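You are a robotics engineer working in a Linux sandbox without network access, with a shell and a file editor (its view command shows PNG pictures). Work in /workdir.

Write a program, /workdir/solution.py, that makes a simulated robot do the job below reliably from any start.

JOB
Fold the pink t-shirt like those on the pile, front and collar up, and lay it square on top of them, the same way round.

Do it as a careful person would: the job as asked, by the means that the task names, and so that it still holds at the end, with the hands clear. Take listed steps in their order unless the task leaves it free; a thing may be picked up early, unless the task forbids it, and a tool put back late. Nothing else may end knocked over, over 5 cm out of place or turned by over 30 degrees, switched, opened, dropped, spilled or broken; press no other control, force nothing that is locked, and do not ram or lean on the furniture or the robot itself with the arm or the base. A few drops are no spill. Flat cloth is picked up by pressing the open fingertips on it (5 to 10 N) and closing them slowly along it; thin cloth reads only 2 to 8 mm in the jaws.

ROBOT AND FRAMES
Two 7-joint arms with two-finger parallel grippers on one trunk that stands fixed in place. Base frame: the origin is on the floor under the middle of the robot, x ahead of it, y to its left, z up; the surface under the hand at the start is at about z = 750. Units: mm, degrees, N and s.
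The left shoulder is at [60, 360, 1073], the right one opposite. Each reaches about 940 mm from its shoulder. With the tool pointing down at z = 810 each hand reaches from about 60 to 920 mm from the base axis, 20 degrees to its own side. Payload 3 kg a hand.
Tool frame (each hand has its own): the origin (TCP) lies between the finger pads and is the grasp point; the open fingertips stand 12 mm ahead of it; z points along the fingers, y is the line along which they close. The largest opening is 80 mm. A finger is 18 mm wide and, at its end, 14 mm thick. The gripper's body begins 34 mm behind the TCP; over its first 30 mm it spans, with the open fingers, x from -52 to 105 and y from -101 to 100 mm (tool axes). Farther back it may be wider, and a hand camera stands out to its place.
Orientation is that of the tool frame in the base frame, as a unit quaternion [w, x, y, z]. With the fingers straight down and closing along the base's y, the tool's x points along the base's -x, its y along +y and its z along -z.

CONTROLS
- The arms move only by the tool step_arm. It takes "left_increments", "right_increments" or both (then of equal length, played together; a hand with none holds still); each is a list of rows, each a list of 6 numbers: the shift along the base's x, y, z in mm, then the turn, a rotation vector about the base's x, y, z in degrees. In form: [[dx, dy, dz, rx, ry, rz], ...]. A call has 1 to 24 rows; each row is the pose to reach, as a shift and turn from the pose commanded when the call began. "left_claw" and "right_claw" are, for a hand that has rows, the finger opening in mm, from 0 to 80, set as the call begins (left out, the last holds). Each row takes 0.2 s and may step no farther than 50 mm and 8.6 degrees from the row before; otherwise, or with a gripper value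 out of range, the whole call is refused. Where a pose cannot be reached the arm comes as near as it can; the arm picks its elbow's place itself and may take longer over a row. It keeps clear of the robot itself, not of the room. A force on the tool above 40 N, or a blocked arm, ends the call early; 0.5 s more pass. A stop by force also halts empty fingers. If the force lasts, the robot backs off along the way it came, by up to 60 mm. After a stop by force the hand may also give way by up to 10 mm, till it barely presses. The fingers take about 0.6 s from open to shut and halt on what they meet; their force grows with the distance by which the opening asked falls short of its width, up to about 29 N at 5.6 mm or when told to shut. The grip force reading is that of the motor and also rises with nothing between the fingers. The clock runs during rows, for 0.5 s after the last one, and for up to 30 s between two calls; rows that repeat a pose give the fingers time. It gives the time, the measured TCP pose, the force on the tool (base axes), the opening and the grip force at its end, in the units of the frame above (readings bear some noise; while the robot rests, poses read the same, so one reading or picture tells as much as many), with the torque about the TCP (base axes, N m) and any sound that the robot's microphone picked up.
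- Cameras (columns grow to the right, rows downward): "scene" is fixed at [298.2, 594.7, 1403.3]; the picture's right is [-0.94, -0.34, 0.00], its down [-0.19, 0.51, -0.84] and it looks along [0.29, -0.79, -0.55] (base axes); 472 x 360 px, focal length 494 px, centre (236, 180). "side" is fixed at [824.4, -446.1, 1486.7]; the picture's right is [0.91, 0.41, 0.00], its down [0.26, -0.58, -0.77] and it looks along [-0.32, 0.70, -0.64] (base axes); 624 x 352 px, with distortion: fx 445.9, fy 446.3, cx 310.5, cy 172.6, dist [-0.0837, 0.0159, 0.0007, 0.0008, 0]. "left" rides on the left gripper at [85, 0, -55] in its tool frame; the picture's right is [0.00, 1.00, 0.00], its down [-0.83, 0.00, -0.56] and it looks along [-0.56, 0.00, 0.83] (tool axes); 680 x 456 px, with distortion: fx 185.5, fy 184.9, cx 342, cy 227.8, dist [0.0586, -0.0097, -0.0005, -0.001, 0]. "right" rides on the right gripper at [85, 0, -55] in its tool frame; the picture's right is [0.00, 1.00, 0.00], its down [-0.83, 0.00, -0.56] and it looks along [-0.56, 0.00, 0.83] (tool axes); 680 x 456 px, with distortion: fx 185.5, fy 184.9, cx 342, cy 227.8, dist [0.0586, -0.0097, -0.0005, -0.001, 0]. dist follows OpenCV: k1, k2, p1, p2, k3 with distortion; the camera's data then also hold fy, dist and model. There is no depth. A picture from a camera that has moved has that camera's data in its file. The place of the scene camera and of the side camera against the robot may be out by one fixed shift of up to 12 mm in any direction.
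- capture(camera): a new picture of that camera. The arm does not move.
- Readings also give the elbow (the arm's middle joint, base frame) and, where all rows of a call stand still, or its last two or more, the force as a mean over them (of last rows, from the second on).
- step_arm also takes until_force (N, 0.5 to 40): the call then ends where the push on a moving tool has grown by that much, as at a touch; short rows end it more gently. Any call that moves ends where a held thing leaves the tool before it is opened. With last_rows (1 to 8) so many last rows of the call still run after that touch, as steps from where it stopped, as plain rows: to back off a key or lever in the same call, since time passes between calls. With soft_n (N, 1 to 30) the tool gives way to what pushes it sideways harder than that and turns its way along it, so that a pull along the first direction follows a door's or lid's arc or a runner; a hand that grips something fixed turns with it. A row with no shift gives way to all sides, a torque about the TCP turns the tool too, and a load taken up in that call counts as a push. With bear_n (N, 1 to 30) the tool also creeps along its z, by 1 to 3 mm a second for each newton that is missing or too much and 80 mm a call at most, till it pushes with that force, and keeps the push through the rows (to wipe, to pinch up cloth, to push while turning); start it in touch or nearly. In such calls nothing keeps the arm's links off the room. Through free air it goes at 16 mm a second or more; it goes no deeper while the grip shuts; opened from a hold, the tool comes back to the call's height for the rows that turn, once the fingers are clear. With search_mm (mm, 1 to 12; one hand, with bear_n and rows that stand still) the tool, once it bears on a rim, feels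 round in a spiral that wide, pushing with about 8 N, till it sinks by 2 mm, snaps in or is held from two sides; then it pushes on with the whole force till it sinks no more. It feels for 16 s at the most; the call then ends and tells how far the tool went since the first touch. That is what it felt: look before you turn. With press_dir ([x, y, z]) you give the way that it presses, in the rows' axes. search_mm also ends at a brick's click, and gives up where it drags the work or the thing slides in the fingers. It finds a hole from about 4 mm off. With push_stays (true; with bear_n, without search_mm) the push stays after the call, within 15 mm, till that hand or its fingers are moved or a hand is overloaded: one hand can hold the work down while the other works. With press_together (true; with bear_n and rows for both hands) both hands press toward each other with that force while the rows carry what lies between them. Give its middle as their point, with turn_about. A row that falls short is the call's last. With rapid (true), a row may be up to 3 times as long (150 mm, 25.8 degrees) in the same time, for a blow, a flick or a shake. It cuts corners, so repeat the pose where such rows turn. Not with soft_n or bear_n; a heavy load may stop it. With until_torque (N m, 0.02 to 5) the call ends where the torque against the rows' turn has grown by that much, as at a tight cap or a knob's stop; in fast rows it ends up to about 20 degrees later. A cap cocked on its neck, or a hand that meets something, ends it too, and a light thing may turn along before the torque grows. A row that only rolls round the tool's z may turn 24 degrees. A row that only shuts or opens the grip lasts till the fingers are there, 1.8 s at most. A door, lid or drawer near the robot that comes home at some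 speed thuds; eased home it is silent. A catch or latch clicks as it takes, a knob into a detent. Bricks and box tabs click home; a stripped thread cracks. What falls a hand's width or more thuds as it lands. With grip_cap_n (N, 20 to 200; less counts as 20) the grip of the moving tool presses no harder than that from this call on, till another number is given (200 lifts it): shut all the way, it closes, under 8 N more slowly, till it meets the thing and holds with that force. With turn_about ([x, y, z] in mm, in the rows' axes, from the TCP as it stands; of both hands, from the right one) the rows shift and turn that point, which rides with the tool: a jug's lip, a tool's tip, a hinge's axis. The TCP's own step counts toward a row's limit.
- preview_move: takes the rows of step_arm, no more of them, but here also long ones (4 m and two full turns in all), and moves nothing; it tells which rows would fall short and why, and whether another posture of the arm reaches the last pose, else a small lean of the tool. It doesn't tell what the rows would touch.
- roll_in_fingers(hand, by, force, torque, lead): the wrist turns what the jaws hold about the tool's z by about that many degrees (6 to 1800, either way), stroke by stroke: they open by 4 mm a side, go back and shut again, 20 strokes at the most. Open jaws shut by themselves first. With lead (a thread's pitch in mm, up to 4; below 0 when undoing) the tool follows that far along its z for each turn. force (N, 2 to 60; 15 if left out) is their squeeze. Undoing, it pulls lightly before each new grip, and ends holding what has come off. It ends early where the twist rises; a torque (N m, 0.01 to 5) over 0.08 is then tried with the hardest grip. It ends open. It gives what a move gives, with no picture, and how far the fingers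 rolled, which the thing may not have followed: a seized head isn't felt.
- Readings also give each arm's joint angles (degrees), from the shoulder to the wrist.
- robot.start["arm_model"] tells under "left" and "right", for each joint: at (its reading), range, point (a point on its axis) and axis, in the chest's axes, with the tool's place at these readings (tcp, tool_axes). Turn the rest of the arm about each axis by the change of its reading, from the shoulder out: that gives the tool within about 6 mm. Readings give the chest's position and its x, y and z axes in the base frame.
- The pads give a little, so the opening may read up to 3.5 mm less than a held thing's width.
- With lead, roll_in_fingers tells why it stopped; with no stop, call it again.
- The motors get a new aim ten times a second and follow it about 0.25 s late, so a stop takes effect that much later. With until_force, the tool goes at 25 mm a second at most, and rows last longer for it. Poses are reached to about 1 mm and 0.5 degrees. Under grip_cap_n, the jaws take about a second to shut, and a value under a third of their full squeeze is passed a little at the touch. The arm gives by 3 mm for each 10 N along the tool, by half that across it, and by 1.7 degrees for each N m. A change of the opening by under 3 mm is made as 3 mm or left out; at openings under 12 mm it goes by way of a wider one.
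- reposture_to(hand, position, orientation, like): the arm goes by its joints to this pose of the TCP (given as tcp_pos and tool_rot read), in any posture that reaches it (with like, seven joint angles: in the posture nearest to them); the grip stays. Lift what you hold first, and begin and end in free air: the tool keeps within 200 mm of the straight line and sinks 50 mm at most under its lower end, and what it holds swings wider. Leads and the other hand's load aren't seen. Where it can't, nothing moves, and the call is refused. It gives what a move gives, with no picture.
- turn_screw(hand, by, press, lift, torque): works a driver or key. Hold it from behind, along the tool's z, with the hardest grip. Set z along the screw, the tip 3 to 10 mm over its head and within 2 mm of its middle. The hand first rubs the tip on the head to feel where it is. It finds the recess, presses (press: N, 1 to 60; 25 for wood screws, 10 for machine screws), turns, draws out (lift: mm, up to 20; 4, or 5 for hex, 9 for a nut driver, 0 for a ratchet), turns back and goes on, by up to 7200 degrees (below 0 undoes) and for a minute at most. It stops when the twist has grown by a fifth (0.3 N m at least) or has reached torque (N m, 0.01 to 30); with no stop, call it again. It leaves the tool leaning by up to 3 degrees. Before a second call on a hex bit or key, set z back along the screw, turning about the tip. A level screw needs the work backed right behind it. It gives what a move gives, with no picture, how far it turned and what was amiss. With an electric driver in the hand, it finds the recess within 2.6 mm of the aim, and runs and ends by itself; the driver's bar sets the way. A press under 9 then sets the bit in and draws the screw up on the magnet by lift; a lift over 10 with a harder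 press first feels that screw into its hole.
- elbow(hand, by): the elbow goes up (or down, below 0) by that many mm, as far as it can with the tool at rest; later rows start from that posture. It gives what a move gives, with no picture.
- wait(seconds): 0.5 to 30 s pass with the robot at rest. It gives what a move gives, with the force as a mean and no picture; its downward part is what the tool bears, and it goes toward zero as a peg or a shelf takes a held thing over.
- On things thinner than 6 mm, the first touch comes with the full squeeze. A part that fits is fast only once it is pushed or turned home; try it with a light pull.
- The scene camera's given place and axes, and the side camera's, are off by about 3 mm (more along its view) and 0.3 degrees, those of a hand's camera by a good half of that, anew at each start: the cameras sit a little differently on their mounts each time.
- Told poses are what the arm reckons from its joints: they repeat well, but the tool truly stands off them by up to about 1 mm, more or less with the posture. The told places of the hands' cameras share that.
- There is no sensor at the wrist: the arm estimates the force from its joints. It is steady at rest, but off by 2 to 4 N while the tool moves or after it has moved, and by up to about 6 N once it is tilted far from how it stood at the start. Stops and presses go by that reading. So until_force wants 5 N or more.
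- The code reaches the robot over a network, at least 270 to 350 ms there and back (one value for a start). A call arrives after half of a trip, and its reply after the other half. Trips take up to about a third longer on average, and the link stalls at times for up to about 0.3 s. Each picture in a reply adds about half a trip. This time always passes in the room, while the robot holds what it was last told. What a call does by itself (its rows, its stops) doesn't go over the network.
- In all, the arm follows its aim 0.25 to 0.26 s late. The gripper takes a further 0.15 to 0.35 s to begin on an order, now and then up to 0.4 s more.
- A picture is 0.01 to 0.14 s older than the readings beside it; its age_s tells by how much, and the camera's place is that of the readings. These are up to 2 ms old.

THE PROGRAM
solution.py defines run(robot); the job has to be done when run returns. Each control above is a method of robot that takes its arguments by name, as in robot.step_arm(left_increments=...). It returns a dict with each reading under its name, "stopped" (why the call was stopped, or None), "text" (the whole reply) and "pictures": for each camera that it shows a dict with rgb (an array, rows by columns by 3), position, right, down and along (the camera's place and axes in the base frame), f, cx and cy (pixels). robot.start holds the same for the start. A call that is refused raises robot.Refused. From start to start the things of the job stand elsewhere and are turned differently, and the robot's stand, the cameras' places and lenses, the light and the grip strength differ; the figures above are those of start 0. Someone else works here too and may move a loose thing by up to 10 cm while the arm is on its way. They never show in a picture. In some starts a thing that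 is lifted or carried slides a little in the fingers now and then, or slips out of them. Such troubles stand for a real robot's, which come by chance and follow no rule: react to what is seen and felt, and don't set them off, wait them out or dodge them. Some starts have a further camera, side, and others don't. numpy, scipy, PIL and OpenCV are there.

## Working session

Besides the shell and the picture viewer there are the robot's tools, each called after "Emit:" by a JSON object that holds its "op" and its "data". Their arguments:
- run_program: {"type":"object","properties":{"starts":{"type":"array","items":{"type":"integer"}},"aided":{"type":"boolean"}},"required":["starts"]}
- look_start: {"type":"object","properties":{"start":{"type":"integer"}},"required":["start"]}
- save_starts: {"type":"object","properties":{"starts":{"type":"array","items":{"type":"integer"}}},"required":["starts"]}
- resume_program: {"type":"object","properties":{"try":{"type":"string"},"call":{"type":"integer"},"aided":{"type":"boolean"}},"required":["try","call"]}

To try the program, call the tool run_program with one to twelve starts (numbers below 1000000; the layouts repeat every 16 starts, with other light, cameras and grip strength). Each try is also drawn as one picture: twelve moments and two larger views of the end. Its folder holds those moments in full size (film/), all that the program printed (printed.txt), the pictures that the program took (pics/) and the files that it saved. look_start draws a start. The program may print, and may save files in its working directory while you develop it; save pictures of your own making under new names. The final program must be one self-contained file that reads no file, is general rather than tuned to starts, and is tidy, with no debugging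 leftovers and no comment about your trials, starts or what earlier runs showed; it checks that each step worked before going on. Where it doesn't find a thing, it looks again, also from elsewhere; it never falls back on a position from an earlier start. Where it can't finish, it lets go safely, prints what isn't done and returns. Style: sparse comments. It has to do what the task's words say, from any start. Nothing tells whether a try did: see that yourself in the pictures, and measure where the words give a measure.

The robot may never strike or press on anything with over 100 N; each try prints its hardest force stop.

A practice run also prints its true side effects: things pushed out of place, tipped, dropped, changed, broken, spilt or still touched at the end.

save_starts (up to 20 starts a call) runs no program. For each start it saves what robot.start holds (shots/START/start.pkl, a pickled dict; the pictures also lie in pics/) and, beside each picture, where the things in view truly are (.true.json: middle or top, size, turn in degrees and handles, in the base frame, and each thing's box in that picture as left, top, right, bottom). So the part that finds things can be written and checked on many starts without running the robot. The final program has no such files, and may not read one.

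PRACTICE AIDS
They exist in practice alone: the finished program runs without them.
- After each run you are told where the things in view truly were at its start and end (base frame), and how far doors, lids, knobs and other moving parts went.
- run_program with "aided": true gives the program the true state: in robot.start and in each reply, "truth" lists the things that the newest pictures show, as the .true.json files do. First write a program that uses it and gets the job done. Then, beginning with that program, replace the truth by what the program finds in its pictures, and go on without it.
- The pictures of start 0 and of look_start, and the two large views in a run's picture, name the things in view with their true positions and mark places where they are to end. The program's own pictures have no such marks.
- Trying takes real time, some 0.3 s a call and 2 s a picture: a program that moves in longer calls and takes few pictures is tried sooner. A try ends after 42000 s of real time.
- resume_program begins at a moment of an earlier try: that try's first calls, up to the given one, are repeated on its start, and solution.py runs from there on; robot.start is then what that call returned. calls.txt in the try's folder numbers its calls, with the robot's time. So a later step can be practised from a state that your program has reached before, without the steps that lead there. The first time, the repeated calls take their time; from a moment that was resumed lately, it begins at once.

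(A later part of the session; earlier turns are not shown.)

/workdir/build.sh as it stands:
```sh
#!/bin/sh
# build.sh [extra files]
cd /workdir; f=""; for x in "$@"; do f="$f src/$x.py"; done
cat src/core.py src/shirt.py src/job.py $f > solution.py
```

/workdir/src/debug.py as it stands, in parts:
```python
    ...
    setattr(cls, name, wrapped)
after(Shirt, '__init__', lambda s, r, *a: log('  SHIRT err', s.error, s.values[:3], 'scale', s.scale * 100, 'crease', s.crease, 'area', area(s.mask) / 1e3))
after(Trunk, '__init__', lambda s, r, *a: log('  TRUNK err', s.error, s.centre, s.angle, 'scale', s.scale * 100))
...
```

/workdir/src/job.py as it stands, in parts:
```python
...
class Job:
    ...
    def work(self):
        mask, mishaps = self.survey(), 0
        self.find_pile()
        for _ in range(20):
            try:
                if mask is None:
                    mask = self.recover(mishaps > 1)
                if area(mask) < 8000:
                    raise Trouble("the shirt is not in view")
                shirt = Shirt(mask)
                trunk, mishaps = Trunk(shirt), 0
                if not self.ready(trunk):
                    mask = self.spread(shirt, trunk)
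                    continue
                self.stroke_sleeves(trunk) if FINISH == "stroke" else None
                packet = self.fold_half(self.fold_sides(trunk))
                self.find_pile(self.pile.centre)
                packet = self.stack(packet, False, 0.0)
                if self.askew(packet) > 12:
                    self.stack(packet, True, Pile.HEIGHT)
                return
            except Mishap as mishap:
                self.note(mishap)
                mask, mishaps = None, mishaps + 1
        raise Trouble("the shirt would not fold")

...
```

```bash
cd /workdir && sed -i 's/s.error, s.values\[:3\],/s.error, s.centre, s.angle,/' src/debug.py && ./build.sh debug var1 ghost; python3 tools/dry.py 0 | grep -v 'cap right' | cut -c1-150 | tail -85; for n in 17 2 21 6 25 12 29 15 7 10 27; do python3 tools/dry.py $n | grep -E 'SLACK|MISHAP|Error|^(done|crash|trouble|cap) ' | cut -c1-120 | sed "s/^/$n /"; done
```

```text
VARIANT fold both False hemfirst False quick True same False 10.0 140.0 (14, 14, 0, 34) (22, 0, 0, 38) (13, 22, 0, 42) (20, 0, 54) 40.0
#1 look<survey t=1.2 +1.2 2r 0s l [615,227,1162] f[0,0,0] g80.0 j3=3 | r [615,-133,1162] f[0,0,0] g80.0 j3=1 
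#4 find_pile<find_pile t=3.7 +2.5 3r 0s r [590,-426,1092] f[0,0,0] g80.0 j3=1 
  SHIRT err 42.5 [567.2,-63.7] 23.0 scale [86,86] crease [0,400] area 29.5
  TRUNK err 14.3 [602.7,42.7] 46.5 scale [42.5,51.1]
#6 press<pinch t=6.2 +2.5 6r 0s l [570,112,774] f[0,0,0] g50.0 j3=3 | r [532,-268,1162] f[0,0,0] g80.0 j3=1 
#7 pinch<pick_up t=8.3 +2.1 6r 0s l [570,112,774] f[0,0,0] g3.0 j3=3 
  place 81.0 [580,-180] 90.0
#8 take_lowest_point<open_out t=14.0 +5.7 24r 0s l [580,420,892] f[0,0,0] g3.0 j3=3 | r [612,-10,1052] f[0,0,0] g60.0 j3=1 
#10 press<pinch t=16.9 +3.0 8r 0s r [581,-12,762] f[0,0,0] g42.0 j3=1 
#11 pinch<take_lowest_point t=19.0 +2.1 6r 0s r [581,-12,762] f[0,0,0] g3.0 j3=1 
  place 80.2 [530,190] -75.0
#12 take_lowest_point<open_out t=24.6 +5.6 24r 0s l [587,94,1065] f[0,0,0] g60.0 j3=3 | r [674,-348,930] f[0,0,0] g3.0 j3=1 
#13 take_lowest_point<open_out t=25.7 +1.1 1r 0s l [606,26,1052] f[0,0,0] g60.0 j3=3 | r [685,-390,892] f[0,0,0] g3.0 j3=1 
#15 press<pinch t=28.4 +2.8 7r 0s l [573,30,762] f[0,0,0] g42.0 j3=3 
#16 pinch<take_lowest_point t=30.5 +2.1 6r 0s l [573,30,762] f[0,0,0] g3.0 j3=3 
  place 74.9 [830,-10] 0
#17 stretch_and_lay<open_out t=32.5 +2.0 6r 0s l [480,200,1152] f[0,0,0] g3.0 j3=3 | r [480,-220,1152] f[0,0,0] g3.0 j3=1 
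#18 stretch_and_lay<open_out t=33.5 +1.0 1r 0s l [480,201,1152] f[0,0,0] g3.0 j3=3 | r [480,-221,1152] f[0,0,0] g3.0 j3=1 
#19 stretch_and_lay<open_out t=36.4 +2.9 10r 0s l [830,187,778] f[0,0,0] g3.0 j3=3 | r [830,-207,778] f[0,0,0] g3.0 j3=1 
#20 look<let_go t=38.9 +2.5 8r 0s l [697,170,1162] f[0,0,0] g46.0 j3=3 | r [697,-190,1162] f[0,0,0] g46.0 j3=1 
  SHIRT err 0.5 [745.9,-9.9] 4.1 scale [100.1,99.5] crease [-0.1,89.3] area 101.9
  TRUNK err 10.8 [697.9,-12.3] 4.2 scale [76.6,101]
  place 25.6 [600,0] 180
#23 press<pinch t=42.3 +3.5 8r 0s l [551,121,762] f[0,0,0] g38.0 j3=3 | r [572,-165,762] f[0,0,0] g38.0 j3=1 
#24 pinch<lay_out t=44.4 +2.0 6r 0s l [551,121,762] f[0,0,0] g3.0 j3=3 | r [572,-165,762] f[0,0,0] g3.0 j3=1 
#25 lay_out<lay_by_hem t=47.6 +3.2 12r 0s l [325,146,1172] f[0,0,0] g3.0 j3=3 | r [325,-146,1172] f[0,0,0] g3.0 j3=1 
#26 lay_out<lay_by_hem t=51.2 +3.6 14r 0s l [780,146,772] f[0,0,0] g3.0 j3=3 | r [780,-146,772] f[0,0,0] g3.0 j3=1 
#27 look<let_go t=54.3 +3.0 11r 0s l [617,180,1162] f[0,0,0] g26.0 j3=3 | r [617,-180,1162] f[0,0,0] g26.0 j3=1 
  SHIRT err 0.3 [599.8,-0] 180.0 scale [99.6,99.5] crease [0,400] area 137.7
  TRUNK err 0.1 [599.9,0] 180.0 scale [99.6,99.5]
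#30 press<pinch t=57.3 +3.0 6r 0s l [514,222,762] f[0,0,0] g38.0 j3=3 | r [542,-400,1162] f[0,0,0] g26.0 j3=1 
#31 pinch<fold t=59.4 +2.0 6r 0s l [514,222,762] f[0,0,0] g3.0 j3=3 
#32 fold<fold t=62.2 +2.9 10r 0s l [514,-38,775] f[0,0,0] g3.0 j3=3 
#33 look<let_go t=65.1 +2.9 10r 0s l [617,180,1162] f[0,0,0] g26.0 j3=3 | r [617,-180,1162] f[0,0,0] g26.0 j3=1 
#36 press<pinch t=68.1 +3.0 6r 0s l [789,141,762] f[0,0,0] g34.0 j3=3 | r [542,-400,1162] f[0,0,0] g26.0 j3=1 
#37 pinch<fold t=70.2 +2.0 6r 0s l [789,141,762] f[0,0,0] g3.0 j3=3 
#38 fold<fold t=72.6 +2.5 8r 0s l [788,23,775] f[0,0,0] g3.0 j3=3 
#39 look<let_go t=75.5 +2.8 10r 0s l [617,180,1162] f[0,0,0] g26.0 j3=3 | r [617,-180,1162] f[0,0,0] g26.0 j3=1 
#42 press<pinch t=78.5 +3.0 6r 0s l [542,400,1162] f[0,0,0] g26.0 j3=3 | r [511,-224,762] f[0,0,0] g38.0 j3=1 
#43 pinch<fold t=80.6 +2.0 6r 0s r [511,-224,762] f[0,0,0] g3.0 j3=1 
#44 fold<fold t=83.4 +2.8 10r 0s r [511,40,780] f[0,0,0] g3.0 j3=1 
#45 look<let_go t=86.3 +2.8 10r 0s l [617,180,1162] f[0,0,0] g26.0 j3=3 | r [617,-180,1162] f[0,0,0] g26.0 j3=1 
#48 press<pinch t=89.3 +3.0 6r 0s l [542,400,1162] f[0,0,0] g26.0 j3=3 | r [789,-143,762] f[0,0,0] g34.0 j3=1 
#49 pinch<fold t=91.4 +2.0 6r 0s r [789,-143,762] f[0,0,0] g3.0 j3=1 
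#50 fold<fold t=93.8 +2.5 8r 0s r [788,-21,780] f[0,0,0] g3.0 j3=1 
#51 look<let_go t=96.7 +2.8 10r 0s l [617,180,1162] f[0,0,0] g26.0 j3=3 | r [617,-180,1162] f[0,0,0] g26.0 j3=1 
  SLAB [605,0] angle 180.0 LxW 399.9 185.3 over 5.0 fill 97.9
#54 press<pinch t=100.1 +3.5 8r 0s l [782,80,767] f[0,0,0] g42.0 j3=3 | r [782,-80,767] f[0,0,0] g42.0 j3=1 
#55 pinch<fold t=102.2 +2.0 6r 0s l [782,80,767] f[0,0,0] g3.0 j3=3 | r [782,-80,767] f[0,0,0] g3.0 j3=1 
#56 fold<fold t=105.4 +3.2 12r 0s l [474,80,790] f[0,0,0] g3.0 j3=3 | r [474,-80,790] f[0,0,0] g3.0 j3=1 
#57 look<let_go t=108.5 +3.0 11r 0s l [545,180,1162] f[0,0,0] g26.0 j3=3 | r [545,-180,1162] f[0,0,0] g26.0 j3=1 
  SLAB [511,-0] angle 180.0 LxW 212.4 181.2 over 4.8 fill 99.7
#60 press<pinch t=111.9 +3.5 8r 0s l [558,380,1162] f[0,0,0] g26.0 j3=3 | r [596,0,768] f[0,0,0] g54.0 j3=1 
#61 pinch<stack t=114.0 +2.0 6r 0s r [596,0,768] f[0,0,0] g3.0 j3=1 
#62 stack t=119.2 +5.2 22r 0s r [683,-415,1029] f[0,0,0] g3.0 j3=1 
#63 stack t=122.5 +3.2 12r 0s r [456,-415,816] f[0,0,0] g3.0 j3=1 
#64 stack t=125.5 +3.0 11r 0s r [602,-415,1092] f[0,0,0] g44.0 j3=1 
  SLAB [556,-410] angle 0.0 LxW 222.8 181.2 over -0.6 fill 100.1
#66 press<pinch t=128.5 +2.9 8r 0s l [428,-30,1162] f[0,0,0] g26.0 j3=3 | r [466,-410,808] f[0,0,0] g54.0 j3=1 
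#67 pinch<stack t=130.5 +2.1 6r 0s r [466,-410,808] f[0,0,0] g3.0 j3=1 
#68 stack t=133.8 +3.2 12r 0s r [688,-415,1040] f[0,0,0] g3.0 j3=1 
#69 stack t=137.0 +3.2 12r 0s r [451,-415,816] f[0,0,0] g3.0 j3=1 
#70 stack t=140.1 +3.1 11r 0s r [602,-415,1092] f[0,0,0] g44.0 j3=1 
  SLAB [556,-410] angle 0.0 LxW 222.8 181.2 over -0.6 fill 100.1
done
done 140 3
17 done 161 3
2 done 149 2
21 done 147 3
6 done 160 3
25 done 144 2
12 done 149 2
29 done 150 3
15 done 148 2
7 done 149 3
10 done 132 3
27 done 144 3
```

```bash
cd /workdir && sed -i 's/self.stack(packet, True, Pile.HEIGHT)/self.stack(packet, True, Pile.HEIGHT + 4)/' src/job.py && ./build.sh debug var1 ghost
```

```text
(no output)
```

Emit:
{"op": "run_program", "data": {"starts": [0,1,2,21,22,25,28,13,15,7,26,43], "aided": true}}

```text
start 0: the program ran to its end; ended at 176 s after 72 calls; force stops 0; side effects: none; picture: runs/014_start0/film.png
truly, at the start (base frame, mm): pink t-shirt middle [602.0, 41.0, 772.0], its own corners (two of the hem, then the upper outer ends) [[549.0, 24.0, 753.0], [607.0, 46.0, 752.0], [627.0, -25.0, 751.0], [574.0, 160.0, 751.0]], the middle of its top edge [652.0, 69.0, 752.0], 22% lying open; folded teal t-shirt middle [540.0, -415.0, 781.0], turned -89.0 degrees; folded cream t-shirt middle [550.0, -411.0, 760.0], turned -91.0 degrees; perforated press basket middle [605.0, -660.0, 775.0], turned -90.0 degrees; light switch rocker middle [986.0, 200.0, 1193.0], turned to 7.0 degrees (shut -7.0, open 7.0)
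truly, at the end (base frame, mm): pink t-shirt middle [602.0, 41.0, 772.0], its own corners (two of the hem, then the upper outer ends) [[549.0, 24.0, 753.0], [607.0, 46.0, 752.0], [627.0, -25.0, 751.0], [574.0, 160.0, 751.0]], the middle of its top edge [652.0, 69.0, 752.0], 22% lying open; folded teal t-shirt middle [540.0, -415.0, 781.0], turned -89.0 degrees; folded cream t-shirt middle [550.0, -411.0, 760.0], turned -91.0 degrees
truly, parts that move: light switch rocker turns from -7 (shut) to 7 (open) degrees: 7 at the start, 7 to 7 on the way, 7 at the end; door lever turns from 0 (shut) to 40 (open) degrees: -0 at the start, -0 to -0 on the way, -0 at the end
done 175 369

start 1: the program ran to its end; ended at 192 s after 78 calls; force stops 0; side effects: none; picture: runs/014_start1/film.png
truly, at the start (base frame, mm): pink t-shirt middle [644.0, 26.0, 772.0], its own corners (two of the hem, then the upper outer ends) [[592.0, 6.0, 753.0], [649.0, 31.0, 752.0], [672.0, -38.0, 751.0], [608.0, 144.0, 751.0]], the middle of its top edge [692.0, 57.0, 752.0], 22% lying open; folded teal t-shirt middle [640.0, -415.0, 781.0], turned -89.0 degrees; folded cream t-shirt middle [650.0, -411.0, 760.0], turned -91.0 degrees
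truly, at the end (base frame, mm): pink t-shirt middle [644.0, 26.0, 772.0], its own corners (two of the hem, then the upper outer ends) [[592.0, 6.0, 753.0], [649.0, 31.0, 752.0], [672.0, -38.0, 751.0], [608.0, 144.0, 751.0]], the middle of its top edge [692.0, 57.0, 752.0], 22% lying open; folded teal t-shirt middle [640.0, -415.0, 781.0], turned -89.0 degrees; folded cream t-shirt middle [650.0, -411.0, 760.0], turned -91.0 degrees
done 191 407

start 2: the program ran to its end; ended at 177 s after 74 calls; force stops 0; side effects: none; picture: runs/014_start2/film.png
truly, at the start (base frame, mm): pink t-shirt middle [646.0, -221.0, 772.0], its own corners (two of the hem, then the upper outer ends) [[605.0, -259.0, 753.0], [648.0, -214.0, 752.0], [696.0, -270.0, 751.0], [569.0, -125.0, 751.0]], the middle of its top edge [679.0, -174.0, 752.0], 21% lying open; folded teal t-shirt middle [540.0, -664.0, 781.0], turned -89.0 degrees
truly, at the end (base frame, mm): pink t-shirt middle [646.0, -221.0, 772.0], its own corners (two of the hem, then the upper outer ends) [[605.0, -259.0, 753.0], [648.0, -214.0, 752.0], [696.0, -270.0, 751.0], [569.0, -125.0, 751.0]], the middle of its top edge [679.0, -174.0, 752.0], 21% lying open; folded teal t-shirt middle [540.0, -664.0, 781.0], turned -89.0 degrees; folded cream t-shirt middle [550.0, -660.0, 760.0], turned -91.0 degrees
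truly, parts that move: light switch rocker turns from -7 (shut) to 7 (open) degrees: 7 at the start, 7 to 7 on the way, 7 at the end
done 176 378

start 21: the program ran to its end; ended at 180 s after 78 calls; force stops 0; side effects: none; picture: runs/014_start21/film.png
truly, at the start (base frame, mm): pink t-shirt middle [587.0, -282.0, 772.0], its own corners (two of the hem, then the upper outer ends) [[532.0, -290.0, 753.0], [592.0, -278.0, 752.0], [601.0, -351.0, 751.0], [577.0, -159.0, 751.0]], the middle of its top edge [641.0, -261.0, 752.0], 22% lying open; folded teal t-shirt middle [540.0, -714.0, 781.0], turned -89.0 degrees; folded cream t-shirt middle [550.0, -710.0, 760.0], turned -91.0 degrees
truly, at the end (base frame, mm): pink t-shirt middle [587.0, -282.0, 772.0], its own corners (two of the hem, then the upper outer ends) [[532.0, -290.0, 753.0], [592.0, -278.0, 752.0], [601.0, -351.0, 751.0], [577.0, -159.0, 751.0]], the middle of its top edge [641.0, -261.0, 752.0], 22% lying open; folded teal t-shirt middle [540.0, -714.0, 781.0], turned -89.0 degrees; folded cream t-shirt middle [550.0, -710.0, 760.0], turned -91.0 degrees
truly, parts that move: door lever turns from 0 (shut) to 40 (open) degrees: -0 at the start, -0 to -0 on the way, -0 at the end
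done 179 396

start 22: the program ran to its end; ended at 200 s after 78 calls; force stops 0; side effects: none; picture: runs/014_start22/film.png
truly, at the start (base frame, mm): pink t-shirt middle [650.0, -221.0, 772.0], its own corners (two of the hem, then the upper outer ends) [[607.0, -256.0, 753.0], [653.0, -215.0, 752.0], [698.0, -273.0, 751.0], [579.0, -121.0, 751.0]], the middle of its top edge [686.0, -176.0, 752.0], 22% lying open; folded teal t-shirt middle [590.0, -614.0, 781.0], turned -89.0 degrees; folded cream t-shirt middle [600.0, -610.0, 760.0], turned -91.0 degrees
truly, at the end (base frame, mm): pink t-shirt middle [650.0, -221.0, 772.0], its own corners (two of the hem, then the upper outer ends) [[607.0, -256.0, 753.0], [653.0, -215.0, 752.0], [698.0, -273.0, 751.0], [579.0, -121.0, 751.0]], the middle of its top edge [686.0, -176.0, 752.0], 22% lying open; folded teal t-shirt middle [590.0, -614.0, 781.0], turned -89.0 degrees; folded cream t-shirt middle [600.0, -610.0, 760.0], turned -91.0 degrees
truly, parts that move: light switch rocker turns from -7 (shut) to 7 (open) degrees: 7 at the start, 7 to 7 on the way, 7 at the end; door lever turns from 0 (shut) to 40 (open) degrees: -0 at the start, -0 to -0 on the way, -0 at the end
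done 199 428

start 25: the program ran to its end; ended at 176 s after 71 calls; force stops 0; side effects: none; picture: runs/014_start25/film.png
truly, at the start (base frame, mm): pink t-shirt middle [644.0, -182.0, 772.0], its own corners (two of the hem, then the upper outer ends) [[598.0, -213.0, 753.0], [648.0, -175.0, 752.0], [687.0, -237.0, 751.0], [582.0, -75.0, 751.0]], the middle of its top edge [684.0, -139.0, 752.0], 22% lying open; folded teal t-shirt middle [590.0, -664.0, 781.0], turned -89.0 degrees; folded cream t-shirt middle [600.0, -660.0, 760.0], turned -91.0 degrees
truly, at the end (base frame, mm): pink t-shirt middle [644.0, -182.0, 772.0], its own corners (two of the hem, then the upper outer ends) [[598.0, -213.0, 753.0], [648.0, -175.0, 752.0], [687.0, -237.0, 751.0], [582.0, -75.0, 751.0]], the middle of its top edge [684.0, -139.0, 752.0], 22% lying open; folded teal t-shirt middle [590.0, -664.0, 781.0], turned -89.0 degrees; folded cream t-shirt middle [600.0, -660.0, 760.0], turned -91.0 degrees
truly, parts that move: light switch rocker turns from -7 (shut) to 7 (open) degrees: 7 at the start, 7 to 7 on the way, 7 at the end
done 175 376

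start 28: the program ran to its end; ended at 178 s after 75 calls; force stops 0; side effects: none; picture: runs/014_start28/film.png
truly, at the start (base frame, mm): pink t-shirt middle [607.0, 29.0, 772.0], its own corners (two of the hem, then the upper outer ends) [[558.0, 4.0, 753.0], [611.0, 35.0, 752.0], [643.0, -31.0, 751.0], [558.0, 142.0, 752.0]], the middle of its top edge [651.0, 66.0, 752.0], 22% lying open; folded teal t-shirt middle [540.0, -414.0, 781.0], turned -89.0 degrees; folded cream t-shirt middle [550.0, -410.0, 760.0], turned -91.0 degrees; light switch rocker middle [985.0, 200.0, 1193.0], turned to 7.0 degrees (shut -7.0, open 7.0)
truly, at the end (base frame, mm): pink t-shirt middle [607.0, 29.0, 772.0], its own corners (two of the hem, then the upper outer ends) [[558.0, 4.0, 753.0], [611.0, 35.0, 752.0], [643.0, -31.0, 751.0], [558.0, 142.0, 752.0]], the middle of its top edge [651.0, 66.0, 752.0], 22% lying open; folded teal t-shirt middle [540.0, -414.0, 781.0], turned -89.0 degrees; folded cream t-shirt middle [550.0, -410.0, 760.0], turned -91.0 degrees
truly, parts that move: light switch rocker turns from -7 (shut) to 7 (open) degrees: 7 at the start, 7 to 7 on the way, 7 at the end; door lever turns from 0 (shut) to 40 (open) degrees: -0 at the start, -0 to -0 on the way, -0 at the end
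done 178 383

start 13: the program ran to its end; ended at 189 s after 78 calls; force stops 0; side effects: none; picture: runs/014_start13/film.png
truly, at the start (base frame, mm): pink t-shirt middle [701.0, -206.0, 772.0], its own corners (two of the hem, then the upper outer ends) [[661.0, -244.0, 753.0], [703.0, -199.0, 752.0], [752.0, -254.0, 751.0], [622.0, -111.0, 752.0]], the middle of its top edge [733.0, -158.0, 752.0], 22% lying open; folded teal t-shirt middle [640.0, -614.0, 781.0], turned -89.0 degrees; folded cream t-shirt middle [650.0, -610.0, 760.0], turned -91.0 degrees
truly, at the end (base frame, mm): pink t-shirt middle [701.0, -206.0, 772.0], its own corners (two of the hem, then the upper outer ends) [[661.0, -244.0, 753.0], [703.0, -199.0, 752.0], [752.0, -254.0, 751.0], [622.0, -111.0, 752.0]], the middle of its top edge [733.0, -158.0, 752.0], 22% lying open; folded teal t-shirt middle [640.0, -614.0, 781.0], turned -89.0 degrees; folded cream t-shirt middle [650.0, -610.0, 760.0], turned -91.0 degrees
truly, parts that move: light switch rocker turns from -7 (shut) to 7 (open) degrees: 7 at the start, 7 to 7 on the way, 7 at the end; door lever turns from 0 (shut) to 40 (open) degrees: -0 at the start, -0 to -0 on the way, -0 at the end
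done 188 385

start 15: the program ran to its end; ended at 178 s after 74 calls; force stops 0; side effects: none; picture: runs/014_start15/film.png
truly, at the start (base frame, mm): pink t-shirt middle [668.0, -224.0, 772.0], its own corners (two of the hem, then the upper outer ends) [[615.0, -240.0, 753.0], [673.0, -219.0, 752.0], [692.0, -290.0, 751.0], [641.0, -104.0, 751.0]], the middle of its top edge [719.0, -196.0, 752.0], 22% lying open; folded teal t-shirt middle [640.0, -664.0, 781.0], turned -89.0 degrees; folded cream t-shirt middle [650.0, -660.0, 760.0], turned -91.0 degrees
truly, at the end (base frame, mm): pink t-shirt middle [668.0, -224.0, 772.0], its own corners (two of the hem, then the upper outer ends) [[615.0, -240.0, 753.0], [673.0, -219.0, 752.0], [692.0, -290.0, 751.0], [641.0, -104.0, 751.0]], the middle of its top edge [719.0, -196.0, 752.0], 22% lying open; folded teal t-shirt middle [640.0, -664.0, 781.0], turned -89.0 degrees; folded cream t-shirt middle [650.0, -660.0, 760.0], turned -91.0 degrees
truly, parts that move: light switch rocker turns from -7 (shut) to 7 (open) degrees: 7 at the start, 7 to 7 on the way, 7 at the end
done 178 379

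start 7: the program ran to its end; ended at 177 s after 66 calls; force stops 0; side effects: none; picture: runs/014_start7/film.png
truly, at the start (base frame, mm): pink t-shirt middle [570.0, -221.0, 772.0], its own corners (two of the hem, then the upper outer ends) [[520.0, -246.0, 753.0], [574.0, -215.0, 752.0], [605.0, -282.0, 751.0], [522.0, -108.0, 751.0]], the middle of its top edge [615.0, -184.0, 752.0], 22% lying open; folded teal t-shirt middle [540.0, -614.0, 781.0], turned -89.0 degrees; folded cream t-shirt middle [550.0, -610.0, 760.0], turned -91.0 degrees
truly, at the end (base frame, mm): pink t-shirt middle [570.0, -221.0, 772.0], its own corners (two of the hem, then the upper outer ends) [[520.0, -246.0, 753.0], [574.0, -215.0, 752.0], [605.0, -282.0, 751.0], [522.0, -108.0, 751.0]], the middle of its top edge [615.0, -184.0, 752.0], 22% lying open; folded teal t-shirt middle [540.0, -614.0, 781.0], turned -89.0 degrees; folded cream t-shirt middle [550.0, -610.0, 760.0], turned -91.0 degrees
done 177 377

start 26: the program ran to its end; ended at 155 s after 60 calls; force stops 0; side effects: none; picture: runs/014_start26/film.png
truly, at the start (base frame, mm): pink t-shirt middle [550.0, -251.0, 772.0], its own corners (two of the hem, then the upper outer ends) [[496.0, -264.0, 753.0], [555.0, -246.0, 752.0], [570.0, -319.0, 751.0], [529.0, -130.0, 752.0]], the middle of its top edge [602.0, -226.0, 752.0], 22% lying open; folded teal t-shirt middle [490.0, -615.0, 781.0], turned -89.0 degrees; folded cream t-shirt middle [500.0, -611.0, 760.0], turned -91.0 degrees
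truly, at the end (base frame, mm): pink t-shirt middle [550.0, -251.0, 772.0], its own corners (two of the hem, then the upper outer ends) [[496.0, -264.0, 753.0], [555.0, -246.0, 752.0], [570.0, -319.0, 751.0], [529.0, -130.0, 752.0]], the middle of its top edge [602.0, -226.0, 752.0], 22% lying open; folded teal t-shirt middle [490.0, -615.0, 781.0], turned -89.0 degrees; folded cream t-shirt middle [500.0, -611.0, 760.0], turned -91.0 degrees
done 154 340

start 43: the program ran to its end; ended at 185 s after 78 calls; force stops 0; side effects: none; picture: runs/014_start43/film.png
truly, at the start (base frame, mm): pink t-shirt middle [590.0, -245.0, 772.0], its own corners (two of the hem, then the upper outer ends) [[537.0, -264.0, 753.0], [594.0, -240.0, 752.0], [617.0, -310.0, 751.0], [557.0, -126.0, 752.0]], the middle of its top edge [639.0, -214.0, 752.0], 22% lying open; folded teal t-shirt middle [490.0, -614.0, 781.0], turned -89.0 degrees; folded cream t-shirt middle [500.0, -610.0, 760.0], turned -91.0 degrees
truly, at the end (base frame, mm): pink t-shirt middle [590.0, -245.0, 772.0], its own corners (two of the hem, then the upper outer ends) [[537.0, -264.0, 753.0], [594.0, -240.0, 752.0], [617.0, -310.0, 751.0], [557.0, -126.0, 752.0]], the middle of its top edge [639.0, -214.0, 752.0], 22% lying open; folded teal t-shirt middle [490.0, -614.0, 781.0], turned -89.0 degrees; folded cream t-shirt middle [500.0, -610.0, 760.0], turned -91.0 degrees
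truly, parts that move: door lever turns from 0 (shut) to 40 (open) degrees: -0 at the start, -0 to -0 on the way, -0 at the end; light switch rocker turns from -7 (shut) to 7 (open) degrees: 7 at the start, 7 to 7 on the way, 7 at the end
done 184 402
```

```bash
cd /workdir && grep -E 'WHY|SLACK|MISHAP|reposture' runs/014_*/log.txt | cut -c1-200 | head -30; grep -E '^#[0-9]+ [a-z_<]+ t=' runs/014_start22/log.txt | cut -c1-150
```

```text
runs/014_start13/log.txt:#64 reposture right 3.8 [-12.6,-0.4,14,92.9,0.6,99.4,1.2]
runs/014_start22/log.txt:  WHY an arm fell short {'left': [37.0, 17.0, 26.0, 71.0, -7.0, 93.0, -4.0], 'right': [14.0, -31.0, -10.0, 122.0, -5.0, 89.0, -90.0]}
runs/014_start28/log.txt:  WHY stopped in row 17 (left hand): the arm was blocked (arm near the other arm); the commanded pose is n {'left': [10.0, 47.0, 17.0, 74.0, -14.0, 62.0, -52.0], 'right': [5.0
#1 look<survey t=2.4 +2.4 3r 4s l [666,-38,1161] f[2,-2,0] g80.0 j3=4 | r [667,-399,1162] f[-1,0,-1] g80.0 j3=3 
#4 find_pile<find_pile t=5.4 +3.0 2r 4s r [627,-642,1093] f[-2,1,1] g80.0 j3=-5 
#6 press<pinch t=8.4 +3.0 6r 5s l [596,96,1234] f[3,-2,2] g80.0 j3=2 | r [633,-284,846] f[-1,0,0] g50.0 j3=5 
#7 pinch<pick_up t=11.1 +2.7 6r 4s r [634,-284,846] f[0,1,0] g0.0 j3=5 
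#8 take_lowest_point<open_out t=17.9 +6.8 24r 16s l [579,-133,1124] f[0,-1,2] g60.0 j3=8 | r [436,-548,966] f[-3,0,-2] g0.0 j3=-15 
#10 press<pinch t=22.0 +4.1 9r 7s l [482,-369,835] f[3,-1,2] g42.0 j3=24 
#11 pinch<take_lowest_point t=24.5 +2.5 6r 5s l [483,-369,836] f[5,0,1] g0.0 j3=24 
#12 take_lowest_point<open_out t=31.7 +7.2 24r 14s l [771,185,997] f[0,0,1] g0.0 j3=13 | r [582,-210,1136] f[0,-1,-1] g60.4 j3=19 
#13 take_lowest_point<open_out t=33.7 +2.0 1r 5s l [790,218,965] f[3,-1,1] g0.0 j3=12 | r [607,-153,1125] f[1,1,-4] g60.4 j3=21 
#15 press<pinch t=37.5 +3.8 7r 8s r [697,59,835] f[-2,2,0] g42.4 j3=25 
#16 pinch<take_lowest_point t=40.1 +2.6 6r 6s r [697,59,835] f[-2,1,-1] g0.0 j3=25 
#17 stretch_and_lay<open_out t=43.5 +3.4 8r 7s l [419,-159,1224] f[2,-2,3] g0.0 j3=25 | r [453,-362,1224] f[-2,1,0] g0.0 j3=17 
#18 stretch_and_lay<open_out t=45.3 +1.8 1r 4s l [417,-158,1224] f[4,-2,2] g0.0 j3=25 | r [453,-363,1224] f[0,1,-1] g0.0 j3=17 
#19 stretch_and_lay<open_out t=47.6 +2.3 16r 5s l [401,-174,1248] f[1,-1,1] g0.0 j3=25 | r [444,-358,1254] f[0,-2,-2] g0.0 j3=-9 
#20 look<let_go t=51.5 +3.9 8r 9s l [665,-4,1235] f[3,0,0] g46.0 j3=10 | r [670,-365,1233] f[-1,1,-1] g46.0 j3=-9 
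#23 press<pinch t=57.3 +5.8 9r 9s l [525,-91,834] f[2,-1,2] g38.0 j3=17 | r [642,-353,834] f[-1,0,-1] g38.0 j3=1 
#24 pinch<lay_out t=59.8 +2.5 6r 6s l [525,-91,834] f[1,-1,2] g0.0 j3=17 | r [642,-352,834] f[0,0,-1] g0.0 j3=1 
#25 lay_out<lay_by_hem t=63.1 +3.3 12r 7s l [282,-107,1245] f[3,0,0] g0.0 j3=31 | r [382,-380,1244] f[-1,2,0] g0.0 j3=0 
#26 lay_out<lay_by_hem t=67.5 +4.4 14r 9s l [710,49,844] f[1,0,1] g0.0 j3=12 | r [810,-225,845] f[-1,1,-3] g0.0 j3=4 
#27 look<let_go t=71.5 +4.0 12r 9s l [608,31,1233] f[2,-1,2] g26.0 j3=7 | r [607,-330,1234] f[-1,1,-1] g26.0 j3=-10 
#30 press<pinch t=77.1 +5.6 9r 10s l [403,-68,834] f[3,1,1] g38.0 j3=16 | r [498,-332,834] f[0,1,0] g38.0 j3=-9 
#31 pinch<lay_out t=79.6 +2.5 6r 6s l [403,-68,834] f[3,1,1] g0.0 j3=16 | r [499,-331,834] f[-1,1,0] g0.0 j3=-9 
#32 lay_out<spread t=83.2 +3.6 13r 8s l [796,80,1213] f[2,-1,0] g0.0 j3=11 | r [891,-190,1212] f[-2,0,-1] g0.0 j3=-8 
#33 lay_out<spread t=86.7 +3.5 13r 8s l [401,-67,844] f[2,-1,-2] g0.0 j3=17 | r [499,-334,844] f[2,2,-1] g0.0 j3=-10 
#34 look<let_go t=90.4 +3.7 9r 8s l [608,30,1234] f[2,-1,2] g26.0 j3=9 | r [608,-330,1234] f[0,-1,-2] g26.0 j3=-8 
#37 press<pinch t=94.5 +4.1 7r 6s l [533,251,1234] f[2,-1,2] g26.0 j3=2 | r [721,50,834] f[0,0,-2] g40.0 j3=4 
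#38 pinch<fold t=96.9 +2.4 6r 5s r [721,50,834] f[0,0,-2] g0.0 j3=4 
#39 fold<fold t=101.0 +4.1 16r 9s r [763,-65,848] f[-1,0,0] g0.0 j3=-10 
#40 look<let_go t=104.5 +3.5 10r 8s l [608,29,1234] f[0,1,1] g26.0 j3=10 | r [607,-331,1235] f[0,0,0] g26.0 j3=-13 
#43 press<pinch t=108.5 +4.0 7r 6s l [533,251,1234] f[2,-1,3] g26.0 j3=3 | r [432,36,834] f[-1,2,1] g38.0 j3=4 
#44 pinch<fold t=111.0 +2.5 6r 6s r [432,36,834] f[-1,3,0] g0.0 j3=4 
#45 fold<fold t=114.0 +3.0 10r 7s r [525,-222,848] f[1,0,0] g0.0 j3=-5 
#46 look<let_go t=117.9 +3.9 9r 9s l [608,32,1234] f[1,-2,2] g26.0 j3=7 | r [608,-328,1235] f[1,0,-2] g26.0 j3=-10 
#49 press<pinch t=122.3 +4.4 6r 7s l [533,251,1233] f[3,0,2] g26.0 j3=0 | r [820,-221,834] f[-1,2,-1] g40.0 j3=-10 
#50 pinch<fold t=124.8 +2.5 6r 5s r [820,-221,835] f[0,2,-1] g0.0 j3=-10 
#51 fold<fold t=128.9 +4.1 16r 7s r [778,-102,853] f[-1,0,0] g0.0 j3=5 
#52 look<let_go t=133.0 +4.1 10r 8s l [608,30,1234] f[4,0,4] g26.0 j3=9 | r [609,-328,1234] f[-1,-1,0] g26.0 j3=-7 
#55 press<pinch t=137.2 +4.2 6r 7s l [533,251,1234] f[1,-1,1] g26.0 j3=1 | r [586,-396,834] f[1,0,0] g38.0 j3=-7 
#56 pinch<fold t=139.7 +2.5 6r 5s r [586,-396,834] f[1,0,-1] g0.0 j3=-7 
#57 fold<fold t=143.0 +3.3 11r 7s r [492,-136,852] f[0,-1,0] g0.0 j3=4 
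#58 look<let_go t=147.5 +4.5 10r 9s l [608,31,1234] f[2,0,2] g26.0 j3=10 | r [608,-328,1234] f[0,-1,1] g26.0 j3=-7 
#61 press<pinch t=152.2 +4.7 9r 6s l [734,-12,839] f[2,2,1] g42.0 j3=18 | r [788,-162,840] f[-1,-1,-1] g42.0 j3=9 
#62 pinch<fold t=155.0 +2.8 6r 6s l [734,-12,839] f[3,1,2] g0.0 j3=18 | r [789,-163,840] f[-1,0,0] g0.0 j3=9 
#63 fold<fold t=159.1 +4.1 12r 7s l [443,-117,862] f[2,-1,1] g0.0 j3=18 | r [498,-269,862] f[-2,0,-1] g0.0 j3=12 
#64 look<let_go t=163.1 +4.0 12r 7s l [539,6,1234] f[2,1,1] g26.0 j3=12 | r [539,-355,1234] f[-1,2,-2] g26.0 j3=19 
#67 press<pinch t=167.2 +4.1 9r 5s l [555,232,1233] f[2,0,0] g26.0 j3=3 | r [592,-148,840] f[2,0,2] g70.4 j3=27 
#68 pinch<stack t=170.1 +2.9 6r 4s r [593,-150,840] f[0,1,1] g0.0 j3=27 
#69 stack t=175.4 +5.3 22r 8s r [728,-613,1100] f[1,0,0] g0.0 j3=12 
#70 stack t=178.7 +3.3 12r 5s r [501,-618,888] f[1,4,0] g0.0 j3=9 
#71 stack t=182.6 +3.9 8r 6s r [647,-616,1164] f[-1,1,-1] g44.0 j3=6 
#73 press<pinch t=185.8 +3.2 8r 5s l [465,-230,1234] f[1,0,2] g26.0 j3=21 | r [504,-614,884] f[1,1,1] g70.0 j3=9 
#74 pinch<stack t=189.5 +3.7 6r 6s r [505,-613,884] f[0,0,0] g0.0 j3=10 
#75 stack t=193.1 +3.6 13r 6s r [733,-612,1112] f[-2,0,-1] g0.0 j3=12 
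#76 stack t=196.4 +3.3 12r 5s r [496,-618,888] f[-1,2,0] g0.0 j3=9 
#77 stack t=199.4 +3.0 8r 5s r [647,-616,1165] f[0,2,-1] g44.0 j3=10 
```

```bash
cd /workdir && grep -B9 -A3 WHY runs/014_start28/log.txt | grep -v 'cap right' | cut -c1-330; grep -B4 -A2 WHY runs/014_start22/log.txt | cut -c1-250; grep -E 'stretch|place' runs/014_start22/log.txt | head -8| cut -c1-200
```

```text
#13 take_lowest_point<open_out t=31.2 +6.3 24r 11s l [544,164,1150] f[-1,0,2] g59.6 j3=19 | r [632,-307,1040] f[0,1,-2] g0.0 j3=14 
#14 take_lowest_point<open_out t=33.2 +2.0 2r 4s l [576,26,1124] f[-2,0,0] g59.6 j3=24 | r [655,-388,964] f[0,2,-2] g0.0 j3=14 
#16 press<pinch t=36.0 +2.8 7r 5s l [608,-210,836] f[-1,-2,2] g41.6 j3=29 
#17 pinch<take_lowest_point t=39.4 +3.4 6r 6s l [609,-210,836] f[-1,-1,1] g0.0 j3=29 
  place 80.0 [820,-10] 0
#18 stretch_and_lay<open_out t=42.5 +3.1 7r 6s l [470,93,1224] f[-1,1,0] g0.0 j3=35 | r [471,-114,1224] f[-1,2,-1] g0.0 j3=28 
#19 stretch_and_lay<open_out t=44.3 +1.8 1r 4s l [470,94,1224] f[-1,0,0] g0.0 j3=35 | r [470,-114,1224] f[1,1,-2] g0.0 j3=28 
  place 44.3 [800,0] 0
#20 stretch_and_lay<open_out t=48.9 +4.6 17r 11s l [750,86,903] f[2,2,-6] g0.0 j3=16 | r [750,-85,904] f[1,0,-6] g0.0 j3=24 stopped in row 17 (left hand): the arm was blocked (arm near the other arm); the commanded pose is now the mea
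  WHY stopped in row 17 (left hand): the arm was blocked (arm near the other arm); the commanded pose is n {'left': [10.0, 47.0, 17.0, 74.0, -14.0, 62.0, -52.0], 'right': [5.0, 48.0, 25.0, 74.0, -20.0, 63.0, -49.0]}
#21 look<let_go t=52.0 +3.1 8r 6s l [627,177,1242] f[0,-1,-1] g46.5 j3=8 | r [626,-178,1242] f[0,2,-1] g46.3 j3=16 
  SHIRT err 0.5 [715.9,0.1] 4.1 scale [100.1,99.5] crease [-0.1,89.3] area 101.9
#17 stretch_and_lay<open_out t=43.5 +3.4 8r 7s l [419,-159,1224] f[2,-2,3] g0.0 j3=25 | r [453,-362,1224] f[-2,1,0] g0.0 j3=17 
#18 stretch_and_lay<open_out t=45.3 +1.8 1r 4s l [417,-158,1224] f[4,-2,2] g0.0 j3=25 | r [453,-363,1224] f[0,1,-1] g0.0 j3=17 
  place 1.6 [830,-120] 20
#19 stretch_and_lay<open_out t=47.6 +2.3 16r 5s l [401,-174,1248] f[1,-1,1] g0.0 j3=25 | r [444,-358,1254] f[0,-2,-2] g0.0 j3=-9 
  WHY an arm fell short {'left': [37.0, 17.0, 26.0, 71.0, -7.0, 93.0, -4.0], 'right': [14.0, -31.0, -10.0, 122.0, -5.0, 89.0, -90.0]}
#20 look<let_go t=51.5 +3.9 8r 9s l [665,-4,1235] f[3,0,0] g46.0 j3=10 | r [670,-365,1233] f[-1,1,-1] g46.0 j3=-9 
#22 cap right [[607,-256,753],[653,-215,752],[698,-273,751],[579,-121,751]] neck [686,-176,752] open 0.22 top 815.0
  place 39.4 [590,30] -105.0
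  place 57.7 [490,-300] 60.0
  place 73.8 [780,-200] 10
#17 stretch_and_lay<open_out t=43.5 +3.4 8r 7s l [419,-159,1224] f[2,-2,3] g0.0 j3=25 | r [453,-362,1224] f[-2,1,0] g0.0 j3=17 
#18 stretch_and_lay<open_out t=45.3 +1.8 1r 4s l [417,-158,1224] f[4,-2,2] g0.0 j3=25 | r [453,-363,1224] f[0,1,-1] g0.0 j3=17 
  place 1.6 [830,-120] 20
#19 stretch_and_lay<open_out t=47.6 +2.3 16r 5s l [401,-174,1248] f[1,-1,1] g0.0 j3=25 | r [444,-358,1254] f[0,-2,-2] g0.0 j3=-9 
  place 27.2 [590,-150] 200
```

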